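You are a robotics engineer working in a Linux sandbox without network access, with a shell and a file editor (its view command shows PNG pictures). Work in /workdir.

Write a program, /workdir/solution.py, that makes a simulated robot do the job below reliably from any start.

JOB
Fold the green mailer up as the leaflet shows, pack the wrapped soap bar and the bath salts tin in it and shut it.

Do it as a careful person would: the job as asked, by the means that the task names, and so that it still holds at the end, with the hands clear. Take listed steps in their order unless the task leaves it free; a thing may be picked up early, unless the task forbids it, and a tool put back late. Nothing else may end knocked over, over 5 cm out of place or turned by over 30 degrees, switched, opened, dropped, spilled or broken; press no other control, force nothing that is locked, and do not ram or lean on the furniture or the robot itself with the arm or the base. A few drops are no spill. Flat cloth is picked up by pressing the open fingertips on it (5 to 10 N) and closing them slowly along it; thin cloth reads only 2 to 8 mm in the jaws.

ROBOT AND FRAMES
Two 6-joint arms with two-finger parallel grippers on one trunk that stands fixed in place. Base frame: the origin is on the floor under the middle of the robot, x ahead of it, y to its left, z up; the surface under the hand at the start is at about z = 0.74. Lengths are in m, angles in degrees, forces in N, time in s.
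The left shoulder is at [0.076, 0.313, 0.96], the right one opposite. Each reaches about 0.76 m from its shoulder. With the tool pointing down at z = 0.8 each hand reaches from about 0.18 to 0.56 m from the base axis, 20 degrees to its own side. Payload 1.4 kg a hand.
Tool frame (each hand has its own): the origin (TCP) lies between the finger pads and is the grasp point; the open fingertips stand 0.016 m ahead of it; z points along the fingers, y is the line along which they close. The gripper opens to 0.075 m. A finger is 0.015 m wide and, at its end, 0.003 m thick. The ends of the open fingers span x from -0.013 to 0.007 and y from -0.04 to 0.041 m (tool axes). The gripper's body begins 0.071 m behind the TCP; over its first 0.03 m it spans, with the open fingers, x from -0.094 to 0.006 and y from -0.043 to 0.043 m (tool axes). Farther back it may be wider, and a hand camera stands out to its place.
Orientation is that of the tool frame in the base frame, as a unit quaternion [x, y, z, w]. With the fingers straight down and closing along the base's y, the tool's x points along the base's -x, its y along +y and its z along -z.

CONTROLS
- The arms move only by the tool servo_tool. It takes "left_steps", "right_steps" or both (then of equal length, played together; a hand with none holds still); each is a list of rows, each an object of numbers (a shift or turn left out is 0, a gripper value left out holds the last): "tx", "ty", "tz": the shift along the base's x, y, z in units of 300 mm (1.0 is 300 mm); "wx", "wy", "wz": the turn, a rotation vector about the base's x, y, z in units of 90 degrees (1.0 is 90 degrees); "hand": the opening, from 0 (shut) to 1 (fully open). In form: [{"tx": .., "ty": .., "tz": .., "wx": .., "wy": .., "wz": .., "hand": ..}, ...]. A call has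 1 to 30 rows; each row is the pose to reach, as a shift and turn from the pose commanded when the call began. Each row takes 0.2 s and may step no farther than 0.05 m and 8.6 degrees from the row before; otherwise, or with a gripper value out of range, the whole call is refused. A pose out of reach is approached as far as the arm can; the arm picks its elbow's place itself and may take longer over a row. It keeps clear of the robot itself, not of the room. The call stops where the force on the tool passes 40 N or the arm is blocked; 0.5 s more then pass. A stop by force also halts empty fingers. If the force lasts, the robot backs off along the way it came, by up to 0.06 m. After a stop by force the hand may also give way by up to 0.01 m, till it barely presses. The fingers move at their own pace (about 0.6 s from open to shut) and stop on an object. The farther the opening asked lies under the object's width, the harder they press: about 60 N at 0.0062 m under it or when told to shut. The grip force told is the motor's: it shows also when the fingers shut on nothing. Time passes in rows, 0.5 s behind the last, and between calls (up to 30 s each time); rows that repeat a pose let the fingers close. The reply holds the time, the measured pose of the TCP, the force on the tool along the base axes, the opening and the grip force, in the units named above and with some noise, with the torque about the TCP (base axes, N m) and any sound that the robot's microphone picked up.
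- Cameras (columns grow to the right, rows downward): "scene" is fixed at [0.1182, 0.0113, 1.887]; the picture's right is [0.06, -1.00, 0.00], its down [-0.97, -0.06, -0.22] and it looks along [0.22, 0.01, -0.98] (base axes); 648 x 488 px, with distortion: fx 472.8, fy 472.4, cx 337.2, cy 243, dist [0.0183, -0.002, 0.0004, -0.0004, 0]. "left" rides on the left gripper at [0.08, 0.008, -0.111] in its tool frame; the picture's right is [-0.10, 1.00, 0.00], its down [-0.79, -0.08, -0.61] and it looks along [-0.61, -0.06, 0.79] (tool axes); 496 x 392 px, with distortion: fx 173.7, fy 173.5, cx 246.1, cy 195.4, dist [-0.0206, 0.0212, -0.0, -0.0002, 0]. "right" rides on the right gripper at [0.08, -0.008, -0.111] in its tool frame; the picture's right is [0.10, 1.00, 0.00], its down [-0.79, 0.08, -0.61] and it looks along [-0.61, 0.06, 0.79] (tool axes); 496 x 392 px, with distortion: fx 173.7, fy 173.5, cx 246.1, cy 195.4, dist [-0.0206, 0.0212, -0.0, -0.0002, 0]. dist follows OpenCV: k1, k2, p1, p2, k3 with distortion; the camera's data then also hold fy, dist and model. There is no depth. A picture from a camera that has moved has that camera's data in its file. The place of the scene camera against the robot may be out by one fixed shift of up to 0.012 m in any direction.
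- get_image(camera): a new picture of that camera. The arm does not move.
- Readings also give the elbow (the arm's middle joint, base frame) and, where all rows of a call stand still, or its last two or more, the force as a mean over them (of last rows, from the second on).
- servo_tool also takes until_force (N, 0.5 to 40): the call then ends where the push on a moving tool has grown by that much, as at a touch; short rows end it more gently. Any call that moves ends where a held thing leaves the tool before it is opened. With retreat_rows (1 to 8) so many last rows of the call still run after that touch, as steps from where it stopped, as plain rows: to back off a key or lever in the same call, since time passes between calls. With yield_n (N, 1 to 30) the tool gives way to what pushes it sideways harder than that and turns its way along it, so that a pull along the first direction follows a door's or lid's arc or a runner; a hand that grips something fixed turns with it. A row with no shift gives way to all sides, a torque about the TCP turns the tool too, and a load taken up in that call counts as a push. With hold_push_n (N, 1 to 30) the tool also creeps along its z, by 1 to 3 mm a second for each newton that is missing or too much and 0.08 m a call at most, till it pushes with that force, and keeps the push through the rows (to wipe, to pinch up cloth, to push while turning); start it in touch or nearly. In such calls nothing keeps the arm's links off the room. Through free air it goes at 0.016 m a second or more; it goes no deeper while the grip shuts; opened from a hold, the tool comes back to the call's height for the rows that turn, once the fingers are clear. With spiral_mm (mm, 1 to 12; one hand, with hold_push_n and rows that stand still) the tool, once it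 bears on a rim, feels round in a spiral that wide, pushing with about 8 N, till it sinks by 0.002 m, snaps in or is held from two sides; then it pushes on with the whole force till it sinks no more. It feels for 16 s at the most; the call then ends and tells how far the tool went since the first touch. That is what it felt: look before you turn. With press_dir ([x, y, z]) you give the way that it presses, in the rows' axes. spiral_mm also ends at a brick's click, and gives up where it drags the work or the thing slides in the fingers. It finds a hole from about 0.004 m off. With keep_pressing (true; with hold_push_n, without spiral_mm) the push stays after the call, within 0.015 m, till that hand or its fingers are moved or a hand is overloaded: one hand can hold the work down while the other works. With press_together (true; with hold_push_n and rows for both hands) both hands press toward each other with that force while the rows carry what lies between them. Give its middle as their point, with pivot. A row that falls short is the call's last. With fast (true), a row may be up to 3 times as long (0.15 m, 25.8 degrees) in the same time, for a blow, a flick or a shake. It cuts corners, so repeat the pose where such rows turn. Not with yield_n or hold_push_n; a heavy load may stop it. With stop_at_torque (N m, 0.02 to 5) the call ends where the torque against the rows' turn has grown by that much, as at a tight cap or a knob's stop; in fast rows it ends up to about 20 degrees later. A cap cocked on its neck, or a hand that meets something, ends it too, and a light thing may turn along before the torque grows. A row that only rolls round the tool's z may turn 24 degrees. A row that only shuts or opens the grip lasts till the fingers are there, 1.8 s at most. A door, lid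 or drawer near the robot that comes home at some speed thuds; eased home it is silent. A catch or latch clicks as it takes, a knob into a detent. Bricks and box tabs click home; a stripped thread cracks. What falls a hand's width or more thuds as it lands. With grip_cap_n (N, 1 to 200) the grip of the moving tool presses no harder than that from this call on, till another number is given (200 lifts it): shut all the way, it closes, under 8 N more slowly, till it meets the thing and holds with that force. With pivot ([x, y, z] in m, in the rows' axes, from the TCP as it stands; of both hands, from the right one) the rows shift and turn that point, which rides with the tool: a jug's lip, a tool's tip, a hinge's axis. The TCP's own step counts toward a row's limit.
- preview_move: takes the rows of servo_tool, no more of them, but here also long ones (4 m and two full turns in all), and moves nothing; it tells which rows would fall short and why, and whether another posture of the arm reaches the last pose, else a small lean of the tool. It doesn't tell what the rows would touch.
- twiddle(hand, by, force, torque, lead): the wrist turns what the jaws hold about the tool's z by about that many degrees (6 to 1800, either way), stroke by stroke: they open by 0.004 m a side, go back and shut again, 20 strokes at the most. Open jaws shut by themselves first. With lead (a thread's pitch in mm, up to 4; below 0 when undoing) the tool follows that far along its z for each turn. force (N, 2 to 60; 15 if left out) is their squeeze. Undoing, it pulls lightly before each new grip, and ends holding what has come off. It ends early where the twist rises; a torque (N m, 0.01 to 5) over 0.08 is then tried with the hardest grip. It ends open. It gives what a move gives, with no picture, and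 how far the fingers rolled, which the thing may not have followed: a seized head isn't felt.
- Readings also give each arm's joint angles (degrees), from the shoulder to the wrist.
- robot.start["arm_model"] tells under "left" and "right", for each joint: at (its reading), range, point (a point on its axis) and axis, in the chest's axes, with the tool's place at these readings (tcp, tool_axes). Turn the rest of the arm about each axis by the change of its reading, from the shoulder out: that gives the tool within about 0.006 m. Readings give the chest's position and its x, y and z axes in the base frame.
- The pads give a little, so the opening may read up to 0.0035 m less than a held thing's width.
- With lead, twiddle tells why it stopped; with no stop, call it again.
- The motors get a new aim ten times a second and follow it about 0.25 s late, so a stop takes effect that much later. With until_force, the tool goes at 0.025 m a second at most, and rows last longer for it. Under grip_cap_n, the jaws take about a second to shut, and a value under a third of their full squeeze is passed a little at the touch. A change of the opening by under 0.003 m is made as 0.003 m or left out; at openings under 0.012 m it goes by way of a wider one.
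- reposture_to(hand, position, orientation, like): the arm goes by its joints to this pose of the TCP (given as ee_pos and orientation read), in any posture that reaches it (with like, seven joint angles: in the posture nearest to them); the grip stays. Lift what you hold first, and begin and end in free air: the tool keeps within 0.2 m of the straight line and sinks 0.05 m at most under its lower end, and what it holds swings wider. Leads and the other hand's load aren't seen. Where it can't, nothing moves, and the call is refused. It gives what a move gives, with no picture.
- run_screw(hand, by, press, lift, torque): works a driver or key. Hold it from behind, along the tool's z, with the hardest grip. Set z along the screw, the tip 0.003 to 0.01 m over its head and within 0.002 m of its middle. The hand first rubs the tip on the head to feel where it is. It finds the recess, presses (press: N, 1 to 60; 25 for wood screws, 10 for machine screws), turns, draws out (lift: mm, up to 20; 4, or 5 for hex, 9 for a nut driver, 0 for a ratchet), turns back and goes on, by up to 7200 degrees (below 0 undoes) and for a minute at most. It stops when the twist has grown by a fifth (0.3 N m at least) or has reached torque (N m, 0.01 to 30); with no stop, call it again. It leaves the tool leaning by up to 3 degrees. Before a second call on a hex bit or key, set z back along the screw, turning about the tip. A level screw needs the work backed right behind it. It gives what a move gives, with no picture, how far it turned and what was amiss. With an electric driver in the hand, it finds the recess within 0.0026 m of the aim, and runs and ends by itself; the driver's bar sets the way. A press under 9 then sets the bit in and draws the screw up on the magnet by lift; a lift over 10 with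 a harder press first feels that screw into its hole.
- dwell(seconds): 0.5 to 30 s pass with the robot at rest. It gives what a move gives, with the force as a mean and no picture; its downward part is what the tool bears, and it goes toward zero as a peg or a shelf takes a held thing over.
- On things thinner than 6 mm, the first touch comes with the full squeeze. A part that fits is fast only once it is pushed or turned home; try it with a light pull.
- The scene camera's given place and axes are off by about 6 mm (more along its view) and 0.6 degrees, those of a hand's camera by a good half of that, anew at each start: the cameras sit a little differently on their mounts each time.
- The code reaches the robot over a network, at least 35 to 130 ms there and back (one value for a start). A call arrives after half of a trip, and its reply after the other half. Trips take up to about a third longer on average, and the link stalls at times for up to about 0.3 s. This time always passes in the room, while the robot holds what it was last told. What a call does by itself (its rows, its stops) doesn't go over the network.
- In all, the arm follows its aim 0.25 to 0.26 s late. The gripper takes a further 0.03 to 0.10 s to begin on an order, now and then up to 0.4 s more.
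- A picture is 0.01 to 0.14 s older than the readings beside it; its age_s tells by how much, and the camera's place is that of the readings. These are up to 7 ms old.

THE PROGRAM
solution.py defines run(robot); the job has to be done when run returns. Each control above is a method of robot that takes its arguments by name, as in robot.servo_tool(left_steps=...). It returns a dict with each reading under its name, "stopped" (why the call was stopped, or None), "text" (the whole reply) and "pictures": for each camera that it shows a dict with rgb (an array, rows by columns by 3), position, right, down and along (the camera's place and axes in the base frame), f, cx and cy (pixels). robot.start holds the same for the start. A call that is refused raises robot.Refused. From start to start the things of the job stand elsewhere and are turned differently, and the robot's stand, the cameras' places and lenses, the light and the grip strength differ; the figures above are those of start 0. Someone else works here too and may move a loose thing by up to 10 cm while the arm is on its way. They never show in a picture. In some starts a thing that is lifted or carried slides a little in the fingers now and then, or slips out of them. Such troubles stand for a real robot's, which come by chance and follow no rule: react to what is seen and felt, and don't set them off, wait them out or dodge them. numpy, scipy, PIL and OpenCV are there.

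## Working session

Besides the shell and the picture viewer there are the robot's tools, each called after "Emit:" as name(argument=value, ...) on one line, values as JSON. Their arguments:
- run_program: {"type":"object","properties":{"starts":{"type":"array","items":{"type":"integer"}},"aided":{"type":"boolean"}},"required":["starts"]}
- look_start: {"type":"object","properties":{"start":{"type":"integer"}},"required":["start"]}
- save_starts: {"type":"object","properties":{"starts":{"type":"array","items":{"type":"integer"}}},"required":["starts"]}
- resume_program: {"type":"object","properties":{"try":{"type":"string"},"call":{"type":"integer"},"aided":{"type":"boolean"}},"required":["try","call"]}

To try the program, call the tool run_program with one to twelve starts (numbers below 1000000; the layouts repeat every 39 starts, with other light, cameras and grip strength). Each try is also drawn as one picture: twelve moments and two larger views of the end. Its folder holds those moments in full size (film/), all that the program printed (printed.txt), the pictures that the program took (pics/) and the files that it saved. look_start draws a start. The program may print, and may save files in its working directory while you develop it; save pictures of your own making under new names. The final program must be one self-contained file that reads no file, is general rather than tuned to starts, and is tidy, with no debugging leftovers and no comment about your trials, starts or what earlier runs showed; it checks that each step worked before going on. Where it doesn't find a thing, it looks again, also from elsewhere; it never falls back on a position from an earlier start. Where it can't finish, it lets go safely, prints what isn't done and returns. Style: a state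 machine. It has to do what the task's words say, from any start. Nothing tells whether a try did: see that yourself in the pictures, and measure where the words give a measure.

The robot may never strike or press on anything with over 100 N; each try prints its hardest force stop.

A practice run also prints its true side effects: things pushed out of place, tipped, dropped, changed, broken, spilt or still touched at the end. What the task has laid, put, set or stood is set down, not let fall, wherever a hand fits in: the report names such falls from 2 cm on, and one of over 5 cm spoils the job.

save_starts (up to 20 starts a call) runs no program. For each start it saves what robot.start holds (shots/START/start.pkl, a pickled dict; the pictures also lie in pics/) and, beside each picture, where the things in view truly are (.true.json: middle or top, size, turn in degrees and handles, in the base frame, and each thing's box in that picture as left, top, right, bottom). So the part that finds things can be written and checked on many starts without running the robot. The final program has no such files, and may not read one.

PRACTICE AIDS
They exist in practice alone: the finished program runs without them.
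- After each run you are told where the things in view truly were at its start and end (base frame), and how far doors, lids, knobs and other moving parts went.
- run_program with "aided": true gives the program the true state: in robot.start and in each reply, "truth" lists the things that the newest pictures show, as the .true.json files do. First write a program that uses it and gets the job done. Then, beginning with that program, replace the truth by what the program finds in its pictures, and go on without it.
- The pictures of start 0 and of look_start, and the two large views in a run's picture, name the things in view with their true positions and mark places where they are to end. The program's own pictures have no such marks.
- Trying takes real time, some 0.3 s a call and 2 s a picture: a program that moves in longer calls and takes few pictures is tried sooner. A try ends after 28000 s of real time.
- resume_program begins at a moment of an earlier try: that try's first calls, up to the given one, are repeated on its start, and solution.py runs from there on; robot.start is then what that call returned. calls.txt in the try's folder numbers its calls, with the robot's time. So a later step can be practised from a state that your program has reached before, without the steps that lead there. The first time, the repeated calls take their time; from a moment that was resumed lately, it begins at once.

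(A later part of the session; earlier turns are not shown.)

```bash
cd /workdir && wc -l src/* && cat src/j_lid.py
```

```text
   122 src/a_geo.py
    62 src/b_cam.py
   129 src/c_arm.py
   170 src/d_rig.py
   137 src/e_model.py
   153 src/f_see.py
   130 src/f_table.py
   142 src/f_track.py
   141 src/g_job.py
   171 src/h_fold.py
   200 src/i_walls.py
   161 src/j_lid.py
   232 src/k_move.py
   102 src/l_plan.py
   169 src/m_machine.py
  2221 total


    # ------------------------------------------------------------ the lid's flaps

    def on_tuck(self, lid, tuck, grip, out=0.0, askew=0.0, **more):
        """The key at which the left hand has the tuck flap's left end between its fingers."""
        box, slant = self.box.folded(lid=lid, tuck=tuck), 15
        R = box.panels['tuck'].R @ ry(askew) @ aim((cos(slant), -sin(slant), 0), (0, -1, 0))
        return Key(box.at(-58, 249, 0, 'tuck') - R[:, 2] * out / 1000, R, grip, **more)

    def fold_tuck(self, end=112):
        """Takes the tuck flap by its end and rolls it over."""
        self.steady(RIGHT)
        lid, tuck, key = self.box.angles['lid'], self.box.angles['tuck'], self.on_tuck
        self.go(LEFT, [key(lid + 12, tuck - 12, 0.06, 90, 22), key(lid + 4, tuck, 0.06, 45, 18),
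                       key(lid + 4, tuck, 0.06, 0, 8, speed=0.06), key(lid + 5, tuck, 0.03)])
        self.go(LEFT, key(lid + 5, tuck, 0.0, wait=5), squeeze=40)
        self.peek(LEFT, 'tuck gripped')
        self.check_board(LEFT, 'tuck flap')
        self.go(LEFT, [key(np.interp(a, (60, end), (lid + 5, 66 - end)), a, 0.0) for a in steps(tuck, end, 10)],
                speed=0.08)
        self.peek(LEFT, 'tuck over')
        self.rig.wait(2)
        rest = SET * (end - YIELD)
        self.go(LEFT, [key(np.interp(a, (rest, end), (lid, 66 - end)), a, 0.0) for a in steps(end, rest, 10)], speed=0.08)
        self.go(LEFT, [key(lid, rest, 0.03, wait=2, speed=0.08), key(lid, rest, 0.03, 45, speed=0.08),
                       key(lid + 8, rest, 0.03, 80, 15), self.ready(LEFT)])

    def bend_wing(self, s, end=82):
        """Takes a wing by its edge and rolls it round, which puts no load on the lid's own crease."""
        self.steady(-s)
        back, lid, first = (self.box.angles[name] for name in ('back', 'lid', 'wing' + LETTER[s]))
        rest = SET * (end - YIELD)

        def key(wing, grip=0.0, out=12, **more):
            return self.on_wing(s, back, lid, wing, grip, out, **more)

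        self.go(s, [key(first, 0.036, 85), key(first, 0.036, speed=0.06)])
        self.go(s, key(first, wait=5), squeeze=40)
        self.check_board(s, 'wing')
        self.go(s, [key(a) for a in steps(first, end, 10)], speed=0.08)
        self.peek(s, 'wing bent')
        self.go(s, [*[key(a) for a in steps(end, rest, 10)], key(rest, 0.036, wait=3), key(rest, 0.036, 75)], speed=0.08)
        self.go(s, self.ready(s))

    def at_wing(self, s, out, front, opening, **more):
        """The key at which the foremost fingertip stands this far (mm) out from the wing's crease and before the lid."""
        box, slant = self.box, 5
        R = box.panels['lid'].R @ ry(-s * 15) @ aim((-s * cos(slant), -sin(slant), 0), (0, -1, 0))
        across = R[:, 1] * np.sign(R[:, 1] @ box.way(0, 0, 1, 'lid'))
        return Key(box.at(s * (82.6 + out), 173, front, 'lid') - across * opening / 2000, R, opening / 1000, **more)

    def fold_wing(self, s, gap=21, hold=6):
        """Sweeps a wing round with one finger, the other passing behind the lid, and pinches it over."""
        self.steady(-s)
        rest = self.box.angles['wing' + LETTER[s]]

        def key(*a, **more):
            return self.at_wing(s, *a, **more)

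        behind = 53 * sin(rest) - 20
        self.go(s, [key(110, behind + 40, 10), key(85, behind, 10), key(42, behind, 10, speed=0.08)])
        sweep = [key(42 * cos(a) + 2, 42 * sin(a) + np.interp(a, (0, 20, 45, 75, 100), (-2, 8, 10, 3, 0)),
                     np.interp(a, (20, 75), (10, 56))) for a in steps(rest, 105, 15)]
        self.go(s, sweep, speed=0.06)
        self.peek(s, 'swept')
        self.go(s, [key(-24, 32, 48), key(-31, 22, 34)], speed=0.05, squeeze=20)
        self.peek(s, 'under')
        self.go(s, key(-36, gap - 10, gap, wait=2), speed=0.04)
        self.peek(s, 'pinched')
        self.rig.wait(hold)
        self.go(s, [key(-30, 24, 36), key(-12, 38, 50), key(12, 40, 50), key(70, 50, 50)], speed=0.08)
        self.go(s, self.ready(s))

    # ------------------------------------------------------------ shutting

    def on_lid(self, lid, force, gap=0.0, reach=95, drag=0.0, **more):
        """The key at which the left hand's shut fingers hold the lid at this angle by its outer face."""
        box, R = self.box.folded(lid=lid), self.axes(LEFT, (42, np.interp(lid, (-35, 0), (12, 0)), 0))
        gap += box.pierced('lid', Pose(box.at(28, 118 + reach, 0, 'lid'), R)(FINGERS))
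        return Key(box.at(28, 118 + reach, -gap, 'lid'), R, 0.0, force * box.way(0, -drag, 1, 'lid'), **more)

    def crease_lid(self):
        """Swings the lid down, its wings going inside, while the other hand keeps the mailer from sliding."""
        self.unpin()
        lid, stop = self.box.angles['lid'], self.key(RIGHT, 38, -65, 17, (54, 28, 120), push=self.box.way(0, 0.6), speed=0.06)

        def swing(first, last):
            return [self.on_lid(a, np.interp(a, (lid, 10), (0, 1)), 0, np.interp(a, (0, 85), (98, 75)), np.interp(a, (0, 25), (0, 1)))
                    for a in steps(first, last, 10)]

        behind = self.on_lid(lid, 0, 12)
        self.rig.move(left=[self.key(LEFT, 160, 100, 200, (42, 10, 0)),
                            Key(behind.pose.t + self.box.way(-0.06, 0.01, 0.05), behind.pose.R), behind],
                      right=[self.backed(stop, 0.11), self.backed(stop, 0.03)])
        self.go(RIGHT, stop)
        self.peek(-1, 'behind')
        self.go(LEFT, swing(lid, 52), speed=0.06)
        self.peek(-1, '52')
        self.go(RIGHT, [self.backed(stop, 0.11), self.ready(RIGHT)])
        self.peek(-1, 'alone')
        self.go(LEFT, swing(52, 74), speed=0.06)
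        self.peek(-1, '74')
        self.rig.wait(3)
        back = [self.on_lid(a, 0.5, 0, 75) for a in (60, 45, 30, 22)]
        self.go(LEFT, [*back, self.raised(back[-1], 0.05), self.ready(LEFT)], speed=0.08)

    def astride(self, lid, tuck, force, down=0.0, gap=0.0, **more):
        """The key at which the right hand has one fingertip on the tuck flap and the other on or over the lid."""
        box, opening, lean = self.box.folded(lid=lid, tuck=tuck), 0.046, between(ASTRIDE, lid)
        across = box.way(0, cos(lean[1]), sin(lean[1]))
        reach = ((opening - 0.003) * -across @ box.way(0, 0, 1, 'lid')) / sin(tuck)
        tip = box.at(0, 227.3 + (38 if tuck < 95 else min(42, 1000 * reach)), -1 - gap, 'tuck')
        return Key(tip + across * opening / 2, self.axes(RIGHT, lean), opening,
                   force * box.way(0, 0, 1, 'tuck') - down * UP, **more)

    def over_lid(self, lid, force, opening=0.072, **more):
        """The key at which the rear finger of the open right hand holds the lid down."""
        box, lean = self.box.folded(lid=lid), between(ASTRIDE, lid)
        across = box.way(0, cos(lean[1]), sin(lean[1]))
        return Key(box.at(0, 184, -2, 'lid') - across * opening / 2, self.axes(RIGHT, lean), opening,
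                   force * box.way(0, 0, 1, 'lid'), **more)

    def tuck_in(self):
        """Bends the tuck flap in and takes the lid down till the flap has entered behind the front wall."""
        lid, tuck = self.box.angles['lid'], self.box.angles['tuck']
        start = self.astride(lid, tuck, 0, gap=12)
        self.go(RIGHT, [self.backed(start, 0.05), start])
        self.peek(1, 'at tuck')
        self.go(RIGHT, [self.astride(lid, tuck + 15, 0.8), self.astride(min(lid, 44), 90, 1.6), self.astride(44, 114, 2.2)],
                speed=0.04)
        self.peek(1, 'bent')
        self.go(RIGHT, [self.astride(56, 115, 2.1, 1), self.astride(64, 112, 2, 2), self.astride(70, 109, 2, 3)], speed=0.04)
        self.peek(1, 'entered')
        if self.rig.tip('right').t[2] > self.rig.keys['right'].pose.t[2]:
            self.rig.trim('right', UP[None])
        self.go(RIGHT, [self.over_lid(73, 4, 0.054, wait=1), self.over_lid(75, 3, 0.062, wait=1), self.over_lid(78, 3, wait=1)],
                speed=0.04)
        self.peek(1, 'opened')

    def shut(self):
        """With the left hand as a stop behind the mailer, the right one tucks the flap in and presses the lid home."""
        self.unpin()
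        lean, clear = (48, -8, 90), self.key(RIGHT, 150, -70, 160, between(ASTRIDE, 0), 0.046)
        self.go(LEFT, [self.key(LEFT, 140, 110, 100, lean), self.key(LEFT, -45, 112, 40, lean), self.key(LEFT, -55, 108, 8, lean),
                       self.key(LEFT, -55, 85, 4, lean, speed=0.04), self.key(LEFT, -55, 85, 2, lean, push=-6 * UP)])
        self.go(RIGHT, clear)
        if self.box.angles['lid'] < 70:
            self.tuck_in()
        else:
            over = self.over_lid(self.box.angles['lid'] - 10, 0)
            self.go(RIGHT, [self.raised(over, 0.06), over])
        self.go(RIGHT, [self.over_lid(90, 3), self.over_lid(91, 6)], speed=0.04)
        self.peek(1, 'down')
        self.rig.wait(6)
        eased, lifted = self.let_up(RIGHT)
        self.go(RIGHT, [eased, lifted, self.raised(lifted, 0.11), clear, self.ready(RIGHT)], speed=0.1)
        self.go(LEFT, [*self.let_up(LEFT), self.key(LEFT, -40, 110, 40, lean), self.key(LEFT, 60, 105, 150, lean), self.ready(LEFT)])

    def is_shut(self):
        return self.box.angles['lid'] >= 87 and min(self.box.angles[flap] for flap in ('tuck', 'wingL', 'wingR')) > 70
```

```bash
cd /workdir && cat src/h_fold.py src/i_walls.py
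```

```text
    # ------------------------------------------------------------ hand poses about the mailer

    def axes(self, s, lean):
        """The axes of the hand on side s, for lean = (outward, toward the robot, twist).

        Upright and untwisted, the fingers close across the mailer's width and the camera is toward the robot;
        twisted by 90 degrees, the camera is on the hand's own side.
        """
        return self.box.pose.R @ rx(lean[1]) @ ry(s * lean[0]) @ rz(s * lean[2]) @ aim(-UP, (0, -1, 0))

    def key(self, s, x, y, z, lean, grip=0.0, **more):
        """A key at a place given in mm in the mailer's axes, with x counted toward the hand's own side."""
        return Key(self.box.at(s * x, y, z), self.axes(s, lean), grip, **more)

    def go(self, s, keys, **more):
        self.rig.move(**{HAND[s]: keys}, **more)

    def missed(self, s):
        """How far the hand is from its last key."""
        return np.linalg.norm(self.rig.tip(HAND[s]).t - self.rig.keys[HAND[s]].pose.t)

    def gripping(self, s, least, most):
        return least < self.rig.width(HAND[s]) < most

    def ready(self, s, grip=0.0):
        """Beside the mailer, with a good view of it."""
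        keys = (self.key(s, 190, y, 110, (18, front, 10), grip) for y, front in ((-30, 5), (-70, 15), (-110, 25)))
        return next((key for key in keys if self.slack(s, key) > 2), self.park_key(HAND[s], grip))

    @staticmethod
    def backed(key, by):
        """The key drawn back along the fingers."""
        return Key(key.pose(vec(0, 0, -by)), key.pose.R, key.grip)

    @staticmethod
    def raised(key, by):
        return Key(key.pose.t + by * UP, key.pose.R, key.grip)

    def opened(self, s, grip):
        """The hand's last key, with this opening and no push."""
        pose = self.rig.keys[HAND[s]].pose
        return Key(pose.t, pose.R, grip, wait=2)

    def let_up(self, s):
        """The keys that take the pressing fingers off without dragging what they press on."""
        pose = self.rig.tip(HAND[s])
        return [Key(pose.t, pose.R, push=self.rig.keys[HAND[s]].push * UP / 3), Key(pose.t + 0.015 * UP, pose.R)]

    def pin(self, s, wall):
        """Holds the base down with the shut fingers of this hand, out of the way of the wall that is to be folded."""
        self.unpin()
        x, y, lean, force = PINS[wall]
        over = self.key(s, max(x, 10) + 5, min(y, 0) - 12, 100, lean)
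        self.pinned = (s, wall, over)
        self.go(s, [over, self.key(s, x, y, 40, lean), self.key(s, x, y, 12, lean),
                    self.key(s, x, y, 3, lean, speed=0.04), self.key(s, x, y, 1, lean, push=-force * UP, wait=1)],
                squeeze=40)
        self.check_place()

    def on_front(self, s, angle, grip, **more):
        """The key at which a hand has the front wall between its fingers."""
        return Key(self.box.folded(front=angle).at(s * 52, -98, 0, 'front'), self.axes(s, (33, 90 - angle, 90)), grip, **more)

    def take_front(self, s):
        rest = self.box.angles['front']
        astride = self.on_front(s, rest, 0.036, speed=0.06)
        self.go(s, [self.backed(astride, 0.07), astride])
        self.go(s, self.on_front(s, rest, 0.0, wait=5), squeeze=40)
        self.check_board(s, 'front wall')

    def check_board(self, s, name):
        if not self.gripping(s, 0.0005, 0.004):
            raise Moved(f'the {name} is not in the fingers')

    def steady(self, s):
        """Holds the front wall upright with this hand, and presses it on the table."""
        if not self.pinned or self.pinned[:2] != (s, None):
            self.unpin()
            self.take_front(s)
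            self.pinned = (s, None, self.backed(self.on_front(s, 88, 0.036), 0.07))
            self.go(s, self.on_front(s, 91, 0.0, push=-4 * UP, speed=0.04), settle=0)
            self.hold_front(s, 91)
            self.box = self.box.folded(front=90.0)
            self.check_place()

    def hold_front(self, s, angle):
        self.go(s, self.on_front(s, angle, 0.0, push=-15 * UP, speed=0.04, wait=1))

    def unpin(self):
        """Takes the hand that holds the mailer down away."""
        if self.pinned:
            (s, _, over), self.pinned = self.pinned, None
            eased, lifted = self.let_up(s)
            if over.grip:
                lifted = Key(eased.pose.t + 0.002 * UP, eased.pose.R, wait=1)
                self.go(s, [eased, lifted, Key(lifted.pose.t, lifted.pose.R, over.grip, wait=3), over, self.ready(s)])
            else:
                self.go(s, [eased, lifted, over, self.ready(s)])

    def check_place(self):
        before = self.box.pose
        self.see()
        if gap(before, self.box.pose) > 0.012:
            raise Moved('the mailer had been moved')

    # ------------------------------------------------------------ folding

    def tip_up(self, s, panel, x, y, end, roll=0.0):
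        """Bends the edge at (x, y) up off the table, by rocking the hand inward by this angle.

        The open hand stands astride the panel.  Its inner fingertip holds the blank down beyond the crease, while
        the outer one squeezes the edge and takes it along by friction.
        """
        self.unpin()
        press, share, squeeze, inward = EDGE_HOLDS[self.attempt % len(EDGE_HOLDS)]
        _, (crease_x, crease_y), (along_x, along_y), _ = PANELS[panel]
        lever = abs((s * x - crease_x) * along_y - (y - crease_y) * along_x) / 1000
        inset = OPENING - 0.008 - lever

        def key(angle, grip=OPENING, inner=0.0, outer=0.0, up=0.0, speed=0.03, wait=0, along=0.0):
            out = self.box.way(along_y * -1, along_x)
            rocked = turn(np.cross(out, UP), angle)
            span = OPENING if grip == OPENING else inset * cos(angle) + np.sqrt(lever ** 2 - (inset * sin(angle)) ** 2)
            half = rocked @ out * span / 2
            foot = self.box.at(s * x, y, up + 0.2) - (lever + inset) * out + rocked @ UP * 0.0065 * sin(roll)
            return Key(foot + half, rocked @ self.axes(s, (0, roll, 90 * abs(along_x))), grip,
                       -(inner + outer) * UP - along * out, wait, speed, torque=np.cross(half, (inner - outer) * UP))

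        self.go(s, key(-2, up=55, speed=None))
        self.check_place()
        self.go(s, [key(-2, up=10, speed=0.1), key(-2, up=1), key(-2, OPENING, press / 3, share),
                    key(-2, OPENING, press, share, wait=1)])
        self.go(s, key(-2, 0.03, press, share, wait=4), squeeze=squeeze)
        self.go(s, [key(a, 0.03, press, speed=0.06, along=np.interp(a, (0, 10), (0, inward))) for a in steps(-2, end, 5)])
        self.peek(s, 'tipped')
        self.go(s, [key(end, OPENING, press / 2, wait=2), key(end), key(end / 2, up=45, speed=0.1)], squeeze=40)
        self.go(s, [key(0, up=90, speed=None), self.ready(s)])

    def on_face(self, s, panel, plan, angle, rest, gap=0.0, speed=0.06):
        """The key at which the shut fingers hold a panel at this angle by its outer face.

        plan gives, for some angles, the hand's lean and the point of the panel that the fingertips bear on.
        """
        bent = self.box.folded(**{panel: angle})
        *lean, x, y = between(plan, angle)
        _, crease, axis, outline = PANELS[panel]
        lever = abs(np.cross((*axis, 0), mm(s * x, y, 0) - mm(*crease, 0))[2])
        sprung = np.clip(angle - rest, 0, YIELD + (1 - SET) * (angle - YIELD)) if angle > 0 else 0
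        force = CREASE * CREASE_LENGTH[panel] * np.radians(sprung) / lever
        R = self.axes(s, lean)
        gap += bent.pierced(panel, Pose(bent.at(s * x, y, 0, panel), R)(FINGERS))
        return Key(bent.at(s * x, y, -gap, panel), R, 0.0, force * bent.way(0, 0, 1, panel), speed=speed)

    def press_over(self, s, panel, plan, start, end, hold):
        """With the fingers behind a panel: folds it from start to end, holds it, and lets it spring back gently."""
        rest, sprung_to = self.box.angles[panel], SET * (end - YIELD) - 10
        self.go(s, [self.on_face(s, panel, plan, a, rest) for a in steps(start, end, 8)])
        self.rig.trim(HAND[s], self.box.folded(**{panel: end}).way(0, 0, 1, panel)[None])
        self.peek(s, f'pressed {panel} {end}')
        self.rig.wait(hold)
        back = [self.on_face(s, panel, plan, a, sprung_to + 22, speed=0.09) for a in steps(end, sprung_to, 10)]
        self.go(s, [*back, self.backed(back[-1], 0.07), self.ready(s)])

    def fold(self, s, panel, plan, end, hold):
        """Reaches behind a panel that stands off the table and folds it to this angle."""
        rest = self.box.angles[panel]
        behind = self.on_face(s, panel, plan, rest - 6, rest, gap=8)
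        start = self.raised(behind, 0.07) if behind.pose.R[2, 2] < -0.7 else self.backed(behind, 0.045)
        self.go(s, [start, behind], settle=0)
        self.press_over(s, panel, plan, rest - 6, end, hold)


    # ------------------------------------------------------------ the front and back walls

    def lift_front(self):
        self.tip_up(LEFT, 'front', 45, -117.6, 37)

    def lift_wing(self):
        self.tip_up(LEFT, 'wingL', 135.5, 182, 47, roll=17)

    def on_wing(self, s, back, lid, wing, grip=0.0, out=0.0, force=0.0, pull=0.0, **more):
        """The key at which a hand has the lid's wing between its fingers, out mm short of their full depth."""
        name, slant = 'wing' + LETTER[s], -14
        box = self.box.folded(back=back, lid=lid, **{name: wing})
        R = aim(box.way(-s * cos(slant), sin(slant), 0, name), box.way(0, -1, 0, name))
        return Key(box.at(s * 99, 180, 0, name) - R[:, 2] * out / 1000, R, grip, box.way(0, pull, force, 'back'), **more)

    def take_lid(self, out):
        """Pins the base down and takes the lid by its left wing.  A lid that lies low is lifted as the fingers close."""
        self.pin(RIGHT, 'back')
        back, lid, rest = (self.box.angles[name] for name in ('back', 'lid', 'wingL'))
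        steep, wing = max(lid, 22 - back), max(rest, np.interp(back + lid, (10, 40), (36, 10)))
        start = self.on_wing(LEFT, back, steep, wing, 0.032, 75)
        beside = self.box.at(-135.5, 179, 0, 'wingL') + self.box.way(-0.022, 0, 0.005, 'lid')

        def nearing(share, grip, **more):
            place = self.on_wing(LEFT, back, lid + share * (steep - lid), rest + share * (wing - rest), out=out).pose.t
            return Key(place, start.pose.R, grip, **more)

        self.go(LEFT, [start, Key(beside, start.pose.R, speed=0.06), nearing(0.15, 0.03, speed=0.04)])
        self.peek(LEFT, 'astride')
        self.go(LEFT, [nearing(share, grip, speed=0.02, wait=wait)
                       for share, grip, wait in ((0.3, 0.016, 2), (0.6, 0.007, 0), (1, 0.0, 5))], squeeze=60)
        self.peek(LEFT, 'gripped')
        self.check_board(LEFT, 'wing')

    def raise_lid(self, out=20, end=76):
        """Bends the back wall's crease a first time, so that the lid stands off the table and gives a full hold."""
        self.take_lid(out)
        first, rest = max(self.box.angles['back'], 0) + 8, SET * (end - YIELD)

        def key(back, force=0.0, grip=0.0, out=out, **more):
            return self.on_wing(LEFT, back, np.interp(back, (8, 24), (14, 0)), 30, grip, out, force, force and 2.5, **more)

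        self.go(LEFT, [key(a, a / 35) for a in steps(first, end, 8)], speed=0.08)
        self.peek(LEFT, 'raised')
        self.go(LEFT, [key(a) for a in steps(end, rest, 10)], speed=0.08)
        self.go(LEFT, [key(rest, grip=0.032, wait=3), key(rest, grip=0.032, out=75), self.ready(LEFT)])

    def fold_back_wall(self):
        """Folds the back wall over by the lid's wing, the lid staying upright."""
        self.take_lid(0)

        def key(*angles, **more):
            return self.on_wing(LEFT, *angles, **more)

        self.go(LEFT, [key(a, lid, wing, force=force, pull=pull) for a in steps(self.box.angles['back'] + 8, 162, 8)
                       for lid, wing, force, pull in [between(BACK_WALL_PLAN, a)]], speed=0.08)
        self.rig.trim('left', self.box.folded(back=162).way(0, 0, 1, 'back')[None], most=0.02)
        self.peek(LEFT, 'back over')
        self.rig.wait(12)
        self.go(LEFT, [key(a, np.interp(a, (88, 162), (-24, -70)), 10, force=np.interp(a, (88, 162), (0, 2)))
                       for a in steps(150, 88, 10)], speed=0.08)
        self.go(LEFT, [key(88, -24, 10, 0.04, wait=3), key(88, -24, 15, 0.04, 55),
                       self.key(LEFT, 220, 60, 150, (50, 0, 20)), self.ready(LEFT)])

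    def fold_front_wall(self):
        """Pushes the raised front wall up by its edge, then over by its face."""
        self.pin(RIGHT, 'front')
        box, rest = self.box, self.box.angles['front']

        def key(angle, gap, push=0.0, down=0.0, lift=0.0, speed=0.04):
            edge = box.folded(front=angle).at(-40, -117.6, 0, 'front')
            return Key(edge + box.way(0, -gap / 1000) + (lift - 0.008) * UP,
                       self.axes(LEFT, between(FRONT_PLAN, angle)[:3]), 0.0,
                       push * box.way(0, 1, 0.5 * (angle > rest)) - down * UP, speed=speed)

        self.go(LEFT, [key(rest, 10, lift=0.07, speed=None), key(rest, 10, lift=0.02, speed=0.08), key(rest, 10),
                       key(rest, 10, 0, 1), key(rest, 2, 3, 1), key(rest, 2, 3)])
        self.go(LEFT, [key(a, 2, np.interp(a, (40, 60), (3, 2.5))) for a in steps(rest, 60, 5)])
        self.peek(LEFT, '60')
        self.press_over(LEFT, 'front', FRONT_PLAN, 70, 150, 10)

    def touch_up(self, s):
        """Pushes the back wall upright where it leans outward."""
        rest = self.box.angles['back']
        behind = self.on_face(s, 'back', BACK_PLAN, rest - 4, rest, gap=7)
        start = self.backed(behind, 0.05)
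        self.go(s, [start, behind, *[self.on_face(s, 'back', BACK_PLAN, a, rest - 12) for a in (rest, 97)]])
        self.rig.trim(HAND[s], self.box.way(0, 1)[None], most=0.006)
        self.peek(s, 'touch up')
        self.go(s, [behind, start, self.ready(s)])
        self.box = self.box.folded(back=86.0)

    # ------------------------------------------------------------ the side walls

    def fold_ear(self, s, wall):
        self.steady(-s)
        self.fold(s, ear_name(s, wall), FRONT_EAR_PLAN if wall == 'front' else BACK_EAR_PLAN, 156, 5)

    def lift_flap(self, s):
        self.tip_up(s, 'inner' + LETTER[s], 217, -37, 38)

    def on_flap(self, s, outer, top, inner, reach, side, force, opening=0.0, off=3.5, **more):
        """The key at which a finger bears on a side flap, reach mm beyond its last crease, with these creases' angles.

        It is the inner finger, or the outer one if the opening is given below zero.
        """
        letter = LETTER[s]
        box = self.box.folded(**{'outer' + letter: outer, 'top' + letter: top, 'inner' + letter: inner})
        R = self.axes(s, (side, 12, 0))
        out = R[:, 1] * np.sign(R[:, 1] @ box.way(s, 0))
        way = unit(box.way(0, 0, 1, 'top' + letter) + box.way(0, 0, 1, 'inner' + letter))
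        return Key(box.at(s * (157.6 + reach), -8, -off, 'inner' + letter) + out * opening / 2000, R,
                   abs(opening) / 1000, force * way, **more)

    def roll_side(self, s):
        """Stands the outer wall up and rolls the inner wall in over the ears, till the tabs click."""
        self.steady(-s)
        if self.box.angles['back'] < 83:
            self.touch_up(s)
        wall = [name + LETTER[s] for name in ('outer', 'top', 'inner')]
        outer, top, inner = (self.box.angles[name] for name in wall)
        if top + inner < 70:
            astride = self.raise_flap(s, outer)
        elif outer < 80:
            astride = self.raise_half_rolled(s, outer)
        else:
            self.go(s, self.key(s, 82, -8, 90, (0, 8, 0), 0.036))
            astride = True
        if astride:
            self.go(s, self.key(s, 80, -8, 12, (0, 8, 0), 0.028), speed=0.05)
            self.peek(s, 'rolled')
        clicked = astride and self.seat_tabs(s)
        free = self.opened(s, 0.028)
        self.go(s, [free, self.backed(free, 0.075), self.ready(s)], speed=0.1, squeeze=40)
        if clicked:
            ears = [ear_name(s, 'front'), ear_name(s, 'back')]
            self.lock(*wall, *ears, *(() if self.loose & {ear_name(-s, 'front')} else ('front', 'back')))

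    def raise_flap(self, s, rest):
        """Gets behind a side flap, stands it up and bends its narrow top over.  Tells whether the hand kept hold."""
        rise = [self.on_flap(s, outer, 10, *row) for outer, row in FLAP_PLAN.items() if outer > rest - 8]
        if rest < 12:
            self.go(s, [self.key(s, 245, -20, 60, (30, 10, 0)), self.key(s, 236, -8, 14, (54, 10, 0)),
                        *[self.key(s, x, -8, z, (54, 10, 0), speed=0.05) for x, z in ((230, 4), (200, 3), (170, 4))]])
        else:
            behind = self.on_flap(s, rest - 8, 0, 0, 5, 54, 0, off=6)
            self.go(s, [self.backed(behind, 0.07), behind])
        self.go(s, rise, speed=0.06)
        self.rig.trim(HAND[s], UP[None], most=0.006)
        self.peek(s, 'outer up')
        self.go(s, [self.on_flap(s, 90, top, inner, 5, side, force, 28, 0.6, wait=2)
                    for top, inner, side, force in TOP_ARC], speed=0.04)
        self.peek(s, 'arc')
        if self.missed(s) > 0.025:
            return False
        self.go(s, [self.on_flap(s, 90, 90, 58, 22, 6, 4, 28, 1), self.on_flap(s, 90, 90, 68, 32, 2, 2.5, 28, 1)], speed=0.04)
        return True

    def raise_half_rolled(self, s, rest):
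        """Pushes a wall that has sprung back upright with the outer finger, the other one over the inner wall."""
        def key(angle, force, reach=-19, lean=32, off=1):
            return self.on_flap(s, angle, 0, 0, reach, min(70, 90 - angle + lean), force, -36, off)

        behind = key(rest - 6, 0, off=5)
        self.go(s, [self.backed(behind, 0.06), behind])
        self.go(s, [key(a, 1.5) for a in steps(rest, 91, 10)], speed=0.06)
        self.peek(s, 'outer up')
        self.go(s, [key(90, 1.5, -24, 12), key(90, 0, -36, 3, 2)], speed=0.04)
        return self.missed(s) < 0.025

    def seat_tabs(self, s):
        """Astride the rolled wall: pinches the tabs over their slots and drags them down.  Tells whether they clicked."""
        def key(z, grip=0.0, **more):
            return self.key(s, 88, -8, z, (0, 8, 0), grip, **more)

        clicks = self.rig.clicks
        self.go(s, key(10, wait=7), speed=0.03, squeeze=22)
        self.peek(s, 'pinched')
        if not self.gripping(s, 0.004, 0.02):
            return False
        for front, height, squeeze, force in TAB_PULLS:
            self.hold_front(-s, front)
            self.go(s, [self.opened(s, 0.016), key(height, 0.016)], speed=0.05)
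            self.go(s, key(height, wait=7), squeeze=squeeze)
            self.go(s, [key(height - 2, push=-force * UP, wait=2), key(height - 2)], speed=0.01)
            self.peek(s, 'dragged')
            if self.rig.clicks > clicks:
                break
        self.hold_front(-s, 91)
        return self.rig.clicks > clicks

    def lock(self, *creases):
        """Notes that these creases are held square from now on."""
        self.box = self.box.folded(**dict.fromkeys(creases, 90.0))
        self.loose -= set(creases)

    def locked(self, crease):
        return self.box.angles[crease] == 90 and crease not in self.loose
```

```bash
cd /workdir && cat src/g_job.py src/m_machine.py; cat exp/all.py exp/ops.py
```

```text
# ---------------------------------------------------------------- the job

LEFT, RIGHT = -1, 1
HAND = {LEFT: 'left', RIGHT: 'right'}
LETTER = {LEFT: 'L', RIGHT: 'R'}
EDGE_HOLDS = ((16, 4, 17, 3), (16, 4, 17, 0), (19, 4, 20, 3), (17, 5, 13, 0))     # push of each fingertip, squeeze, inward push
PINS = {'back': (-12, -34, (28, 28, 90), 17), 'front': (28, 24, (30, 8, 90), 20)}     # by wall: place, lean, push
FRONT_PLAN = {10: (22, 6, 90, 40, -108), 45: (30, 16, 90, 40, -108), 90: (36, 25, 95, 42, -108),
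              125: (42, 30, 105, 62, -106)}
FRONT_EAR_PLAN = {0: (20, 25, 90, 129, -72), 35: (25, 22, 90, 128, -80), 80: (50, 8, 80, 125, -92),
                  150: (38, -12, 80, 122, -76)}
BACK_EAR_PLAN = {0: (60, 10, 0, 128, 90), 80: (45, 30, 0, 128, 99), 150: (25, 53, 0, 128, 79)}
BACK_WALL_PLAN = {24: (0, 30, 1.0, 2), 50: (-8, 26, 1.7, 0.5), 90: (-14, 18, 2.1, 0),      # lid, wing, push, pull
                  140: (-52, 13, 3.0, 0), 162: (-70, 10, 4.0, 0)}
FLAP_PLAN = {15: (42, 11, 52, 1.5, 0, 3.5), 35: (40, 9, 50, 1.5, 0, 3.5), 48: (35, 7, 48, 1.5, 14, 3.5),
             60: (32, 5, 46, 1.5, 28, 3.5), 75: (30, 4, 45, 1.5, 28, 2), 91: (26, 5, 42, 1.5, 28, 1)}
TOP_ARC = ((20, 32, 40, 6), (36, 36, 36, 9.5), (55, 40, 30, 11), (78, 42, 22, 12), (95, 45, 14, 12.5))    # top, inner wall, lean, push
TAB_PULLS = ((85, 50, 8, 15), (83, 24, 4, 10), (81, 50, 14, 24), (85, 52, 20, 30))     # front wall, height, squeeze, pull
BACK_PLAN = {0: (74, 3, 0, 78, 86)}
ASTRIDE = {56: (35, 26, 90), 68: (35, 12, 90)}          # the hand's lean, by the lid's angle
DRAG_SPOTS = [(-190, -25), (190, -25), (-196, 15), (196, 15), (-115, -85), (115, -85), (-115, 85), (115, 85),
              (-110, 185), (110, 185), (0, 255), (0, 170), (0, 0), (0, -85)]
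ASIDE_DEPTHS = {LEFT: (0.5, 0.45, 0.4), RIGHT: (0.37, 0.33, 0.29)}
ASIDE_HEADINGS = {LEFT: (5,), RIGHT: (20, 50, 80, -20)}
PACKED_AT = {'soap': (-20, 3, 90), 'tin': (38, 0, 180)}
LOOKOUTS = [(0.27, 0.36, 0.95, -25), (0.36, 0.36, 0.93, 25), (0.40, 0.25, 0.99, -20), (0.30, 0.22, 0.97, -80)]
HOME = Mailer.lying(0.38, 0.0, -86).pose
PLACES = sorted((Mailer.lying(0.38 + 0.012 * i, 0.025 * j, -86 + 4 * k).pose
                 for i in range(-5, 9) for j in range(-3, 8) for k in range(-6, 6)),
                key=lambda pose: gap(pose, HOME))
AMPLE = 10.0                  # slack beyond this is of no further use
SIDE_VIEWS = [(30, 5, 85), (10, 5, 70), (-10, 10, 50)]
FREE_DOUBT, PRESSED_DOUBT, SCENE_DOUBT = (0.0015, 0.4), (0.006, 2.0), (0.0015, 0.08)    # of a camera's pose: m, degrees
CREASE = 0.8                  # a crease's stiffness, in N m per radian and metre
YIELD, SET = 15.0, 0.6        # a crease keeps about this share of what it is bent beyond this angle
CREASE_LENGTH = {name: np.ptp(OUTLINE[name] @ vec(*PANELS[name][2], 0)) for name in NAMES[1:]}


def steps(first, last, size):
    return np.linspace(first, last, max(1, int(np.ceil(abs(last - first) / size))) + 1)


def between(table, at):
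    """The row of a table of rows by number, interpolated."""
    return [np.interp(at, list(table), column) for column in np.transpose(list(table.values()))]


def ear_name(s, wall):
    return f'ear{wall[0].upper()}{LETTER[s]}'


def hand_axes(yaw, out=0.0, roll=0.0):
    """Fingers down with the camera on the side opposite the heading yaw; out tilts them toward that heading."""
    return rz(yaw) @ ry(-out) @ rx(roll) @ DOWN


class Job:
    def __init__(self, robot):
        self.rig = Rig(robot)
        self.box = self.table = None
        self.things = {'soap': Thing('soap', LEFT, 0.046), 'tin': Thing('tin', RIGHT, 0.051)}
        self.pinned = None
        self.attempt = 0
        self.lost = set()                         # the things that have to be looked for
        self.loose = set()                        # the creases that have been bent and can still give

    def park_key(self, name, grip=None):
        side = 1 if name == 'left' else -1
        return Key((0.27, side * 0.36, 0.95), hand_axes(-side * 25), grip)

    def park(self, *names, grip=None):
        self.rig.move(speed=0.2, settle=1, **{name: self.park_key(name, grip) for name in names or SIDES})

    def survey(self):
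        rig = self.rig
        self.park(grip=OPENING)
        views = [rig.look(name) for name in ('scene', *SIDES)]
        blank, score = search_blank(views)
        note('search', blank.pose.t, blank.yaw, score)
        shots = []
        for name in SIDES:
            side = rig.arms[name].side
            for x, y, z, yaw, out, roll in ((0.33, 0.10, 0.92, -20, 0, 0), (0.30, 0.02, 0.86, 10, 20, -15),
                                            (0.40, 0.02, 0.87, -50, 15, 15), (0.36, -0.03, 0.86, -90, 25, 0),
                                            (0.28, 0.04, 0.85, -100, -5, -15), (0.38, 0.12, 0.85, -110, 10, 25),
                                            (0.35, 0.14, 0.85, -45, -10, -10)):
                rig.move(speed=0.2, settle=2, **{name: Key((x, side * y, z), hand_axes(side * yaw, out, side * roll))})
                shots.append(rig.look(name))
            self.park(name)
        self.box = calibrate(rig, blank, shots)
        scene = rig.look('scene')
        rig.gains = balance([*shots, scene], self.box)
        if locate_camera(scene, self.box, (16, 10, 5, 3, 3)) is not None:
            rig.scene_pose = scene.pose
        note('blank', self.box.pose.t, self.box.yaw, 'scene', scene.pose.minus(scene.told))
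        views = [*shots, scene, *[rig.look(name) for name in SIDES]]
        for thing in self.things.values():
            if not thing.find(views):
                self.search(thing)
        self.table = Table(views, self.box, self.things.values())
        self.surveyed(views)

    def aside(self, thing):
        return np.linalg.norm(thing.pose.t - self.spot_for(thing)) < 0.04

    def see(self, pose=None, **angles):
        """Brings the mailer's model up to date from pictures.

        pose is where it has been slid to, and angles gives the expected angle and the range of each crease that has
        been worked on.  For those, the free hands also look from the side.
        """
        rig = self.rig
        self.loose |= set(angles)
        free = [s for s in HAND if not self.pinned or self.pinned[0] != s]
        for s in free:
            rig.realign(HAND[s])
        sights = [Sight(rig.look(HAND[s]), FREE_DOUBT if s in free else PRESSED_DOUBT) for s in HAND]
        above = Sight(rig.look('scene'), SCENE_DOUBT)
        lookouts = {}
        for s in free if angles else ():
            keys = (self.key(s, 180, y, 105, (32, front, twist)) for y, front, twist in SIDE_VIEWS)
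            lookouts[HAND[s]] = next((key for key in keys if self.slack(s, key) > 4), self.ready(s))
        if lookouts:
            rig.move(speed=0.2, settle=2, **lookouts)
            sights += [Sight(rig.look(name), FREE_DOUBT) for name in lookouts]
            rig.move(speed=0.2, settle=0, **{HAND[s]: self.ready(s) for s in free})
        self.box, share = track([*sights, above], self.box, pose or self.box.pose, angles, self.loose)
        return share

    def withdraw(self):
        """Eases off and lets go, then takes both hands away along their fingers and upward."""
        order, self.pinned, ways = sorted(HAND, key=lambda s: bool(self.pinned and self.pinned[0] == s)), None, []
        for s in order:
            here = self.rig.here(HAND[s])
            free = Key(here.pose.t, here.pose.R, min(OPENING, self.rig.width(HAND[s]) + 0.016), wait=2)
            back = self.backed(free, 0.05)
            ways.insert(0, (s, here))
            ways += [(s, key) for key in (free, back, self.raised(back, max(0.0, 0.9 - back.pose.t[2])), self.park_key(HAND[s]))]
        for s, key in ways:
            with contextlib.suppress(Trouble):
                self.go(s, key, speed=0.1)
# ---------------------------------------------------------------- the order of work

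class Step:
    """One step: what it is for, how it is done, and how it shows that it is done.

    needs are the steps whose results it builds on, and outcome gives the expected angle and the range of each crease it bends.
    """

    def __init__(self, purpose, act, done, tries=4, needs=(), **outcome):
        self.purpose, self.act, self.done, self.tries, self.needs, self.outcome = purpose, act, done, tries, needs, outcome


def bent(least, *panels):
    return lambda job: sum(job.box.angles[panel] for panel in panels) >= least


def ear_step(s, wall):
    ear = ear_name(s, wall)
    return Step(f'fold the {HAND[s]} ears in', lambda job: job.fold_ear(s, wall), bent(68, ear), **{ear: (88, 30)})


def side_steps(s):
    outer, top, inner = (name + LETTER[s] for name in ('outer', 'top', 'inner'))
    lift = Step(f'lift the {HAND[s]} flap', lambda job: job.lift_flap(s), bent(9, outer, top, inner), 8,
                **{top: (2, 4), inner: (12, 14)})
    return [lift, Step(f'roll the {HAND[s]} wall in', lambda job: job.roll_side(s), lambda job: job.locked(top), 5, [lift],
                       **{outer: (85, 30), top: (90, 10), inner: (90, 40)})]


def wing_steps(s):
    wing = 'wing' + LETTER[s]
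    bend = Step(f'bend the {HAND[s]} wing', lambda job: job.bend_wing(s), bent(28, wing), **{wing: (40, 25)})
    return [bend, Step(f'fold the {HAND[s]} wing', lambda job: job.fold_wing(s), bent(82, wing), 4, [bend], **{wing: (92, 30)})]


def packing_step(name):
    return Step(f'pack the {name}', lambda job: job.pack(job.things[name]), lambda job: job.holds(job.things[name]), 6)


LIFT_FRONT = Step('lift the front wall', lambda job: job.lift_front(), bent(8, 'front'), 12, front=(14, 18))
LIFT_WING = Step("lift the lid's wing", lambda job: job.lift_wing(),
                 lambda job: bent(20, 'wingL')(job) or RAISE_LID.done(job), 12, wingL=(28, 30))
RAISE_LID = Step('raise the lid', lambda job: job.raise_lid(), bent(24, 'back', 'lid'), 5, [LIFT_WING],
                 back=(36, 25), lid=(0, 20), wingL=(28, 20))
FLAPS = [Step('fold the tuck flap', lambda job: job.fold_tuck(), bent(42, 'tuck'), tuck=(58, 30)),
         *wing_steps(LEFT), *wing_steps(RIGHT)]
CREASE_LID = Step('crease the lid', lambda job: job.crease_lid(), bent(28, 'lid'), 4, FLAPS, lid=(42, 25))
STAGES = [       # the steps of one stage are done with the mailer in one place
    [LIFT_FRONT, LIFT_WING, RAISE_LID],
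    [Step('fold the back wall up', lambda job: job.fold_back_wall(),
          lambda job: job.box.angles['back'] > 72 and job.box.angles['lid'] < 0, 4,
          back=(86, 25), lid=(-30, 25), wingL=(24, 24), earBL=(-20, 30), earBR=(-20, 30)),
     Step('fold the front wall up', lambda job: job.fold_front_wall(), bent(70, 'front'), 4, [LIFT_FRONT],
          front=(88, 30), earFL=(-10, 30), earFR=(-10, 30)),
     *[ear_step(s, wall) for s in (LEFT, RIGHT) for wall in ('back', 'front')], *side_steps(RIGHT), *side_steps(LEFT)],
    FLAPS,
    [packing_step('soap'), packing_step('tin'), CREASE_LID,
     Step('shut the lid', lambda job: job.shut(), lambda job: job.is_shut(), 5, [CREASE_LID], lid=(91, 45), tuck=(88, 35))]]


class Machine:
    """The state machine.  Each state is a method that gives the next state."""

    def __init__(self, job):
        self.job = job
        self.stages = [list(stage) for stage in STAGES]
        self.placed = self.cleared = False
        self.tries = collections.Counter()
        self.outcome, self.troubles = {}, 0

    def run(self):
        state = self.survey
        while state:
            try:
                state = state()
            except Trouble as trouble:
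                note('TROUBLE', trouble)
                self.troubles += 1
                self.reason = str(trouble)
                state = self.recover if self.troubles < 15 else self.give_up

    def survey(self):
        self.job.survey()
        return self.clear

    def clear(self):
        """Gets the soap and the tin out of the way of the folding."""
        job = self.job
        for thing in job.things.values():
            for _ in range(4):
                if not job.aside(thing):
                    job.put_aside(thing)
            if not job.aside(thing):
                raise Trouble(f'the {thing.name} stays in the way')
            job.park(HAND[thing.side])
        job.see(job.box.pose)
        self.cleared = True
        return self.choose

    def choose(self):
        """Strikes the steps that are done off the list."""
        while self.stages and self.stages[0][0].done(self.job):
            self.stages[0].pop(0)
            if not self.stages[0]:
                self.stages.pop(0)
                self.placed = False
        if not self.stages:
            return self.finish
        steps = self.stages[0]
        while wanting := [step for step in steps[0].needs if not step.done(self.job)]:
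            steps.insert(0, wanting[0])
        if self.tries[steps[0]] >= steps[0].tries:
            self.reason = 'it did not work in several tries'
            return self.give_up
        return self.place

    def place(self):
        """Slides the mailer to where there is room for the stage, or for its first steps, unless it stands well enough."""
        job, (step, *rest) = self.job, self.stages[0]
        if self.placed and job.rehearse([step])(job.box.pose) > 2:
            return self.work
        for count in dict.fromkeys((len(rest), len(rest) // 2, 0)):
            goal, room = job.place_for([step, *rest[:count]])
            if room > (7 if count else 2):
                slack = job.rehearse([step, *rest[:count]])
                note('PLACE', goal.t, round(heading(goal.R[:, 0])), count, len(rest), 'room', round(room), 'here', round(slack(job.box.pose)), 'gap', round(gap(job.box.pose, goal), 3))
                if gap(job.box.pose, goal) > 0.04 or slack(job.box.pose) < min(room, AMPLE) - 3:
                    job.bring(goal, slack)
                self.placed = True
                return self.work
        raise Trouble(f'there is no room on the table to {step.purpose}')

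    def work(self):
        step = self.stages[0][0]
        self.job.attempt, self.outcome = self.tries[step], step.outcome
        note('STEP', step.purpose, self.tries[step] + 1)
        save(self.job, machine=self)
        self.tries[step] += 1
        step.act(self.job)
        return self.inspect

    def inspect(self):
        """Looks at what the last step has made of the mailer."""
        job = self.job
        job.see(**{name: hope for name, hope in self.outcome.items() if not job.locked(name)})
        self.outcome = {}
        return self.choose if self.cleared else self.clear

    def recover(self):
        self.job.withdraw()
        if self.job.table is None:
            return self.survey
        following = self.inspect()
        while self.job.lost:
            self.job.search(self.job.things[self.job.lost.pop()])
        return following

    def finish(self):
        self.job.unpin()
        self.job.park()
        print('Done: the mailer is folded, packed and shut.')

    def give_up(self):
        print(f'Not done: {", ".join(dict.fromkeys(step.purpose for stage in self.stages for step in stage))} '
              f'({self.reason}).')
        note('GIVE UP', self.reason)
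        self.job.withdraw()


def main(job):
    machine_of(job).run()
PEEK=True
def _peek(job,s,tag):
    if PEEK: tell(job,'  . '+tag,(HAND[s],))
    rep(job,HAND[s],'' if PEEK else tag)
    if job.pinned and job.pinned[0]!=s: rep(job,HAND[-s],'PIN')
Job.peek=_peek
def _surveyed(job,views):
    T=job.rig.robot.truth
    note('table near',job.table.near,'far',np.round(job.table.far[40:-40:12],2))
    if 'green mailer' in T:
        job.shift=job.box.pose@true_pose(job).inverse(); note('shift',job.shift.minus(Pose()))
        for th,n in zip(job.things.values(),('wrapped soap bar','bath salts tin')):
            if n in T: note('  ',th.name,th.pose.t,'err',np.round((th.pose.t-job.shift(np.array(T[n]['centre'])))[:2]*1000,1))
    save(job,'surveyed')
Job.surveyed=_surveyed
_see0,_track0=Job.see,track
def _see(job,pose=None,**angles):
    global JOB
    JOB=job; job.__dict__.setdefault('loose',set()); job.rig.robot.all={}
    return _see0(job,pose,**angles)
Job.see=_see
def track(sights,before,pose,angles,touched):
    job=JOB; rig=job.rig; dump=[dict(vdump(s.view,job),doubt=(s.doubt[0],np.degrees(s.doubt[3]))) for s in sights]
    t0=time.process_time(); m,share=_track0(sights,before,pose,angles,touched); dt=time.process_time()-t0
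    T=rig.robot.all; true=None; txt=''
    if 'green mailer' in T:
        tp=job.shift@true_pose(job); true=(tp.t,tp.R,{k:T[k]['now'] for k in NAMES[1:] if k in T},T['green mailer']['tilt'])
        txt=f"err {np.round(m.pose.minus(tp)[[0,1,5]]*(1000,1000,57.3),1)} tilt {true[3]}"
    A=true[2] if true else {}
    ang=' '.join(f"{k}{'*'*(k in angles)}={m.angles[k]:.0f}"+(f"({m.angles[k]-A[k]:+.0f})" if k in A else '') for k in NAMES[1:] if k in touched or abs(A.get(k,m.angles[k])-m.angles[k])>3)
    note(f'[{rig.robot.n}] SEE {share:.2f} {dt:.1f}s at',np.round(m.pose.t[:2],3),round(m.yaw,1),'off',np.round(m.pose.minus(pose)[[0,1,5]]*(1000,1000,57.3),1),txt,ang)
    pickle.dump(dict(views=dump,before=(before.pose.t,before.pose.R,before.angles),true=true,got=(m.pose.t,m.pose.R,m.angles,share),
        pose=(pose.t,pose.R),angles=angles,touched=set(touched),pinned=job.pinned and job.pinned[:2],
        things={n:(t.pose.t,t.pose.R) for n,t in job.things.items()},tips={h:(rig.tip(h).t,rig.tip(h).R,rig.width(h),rig.keys[h].push) for h in SIDES}),open(f'see_{rig.robot.n:04d}.pkl','wb'))
    return m,share
def fine(job,*names): note('     ',' '.join(f"{k}={job.rig.robot.truth[k]['now']}" for k in names))
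```

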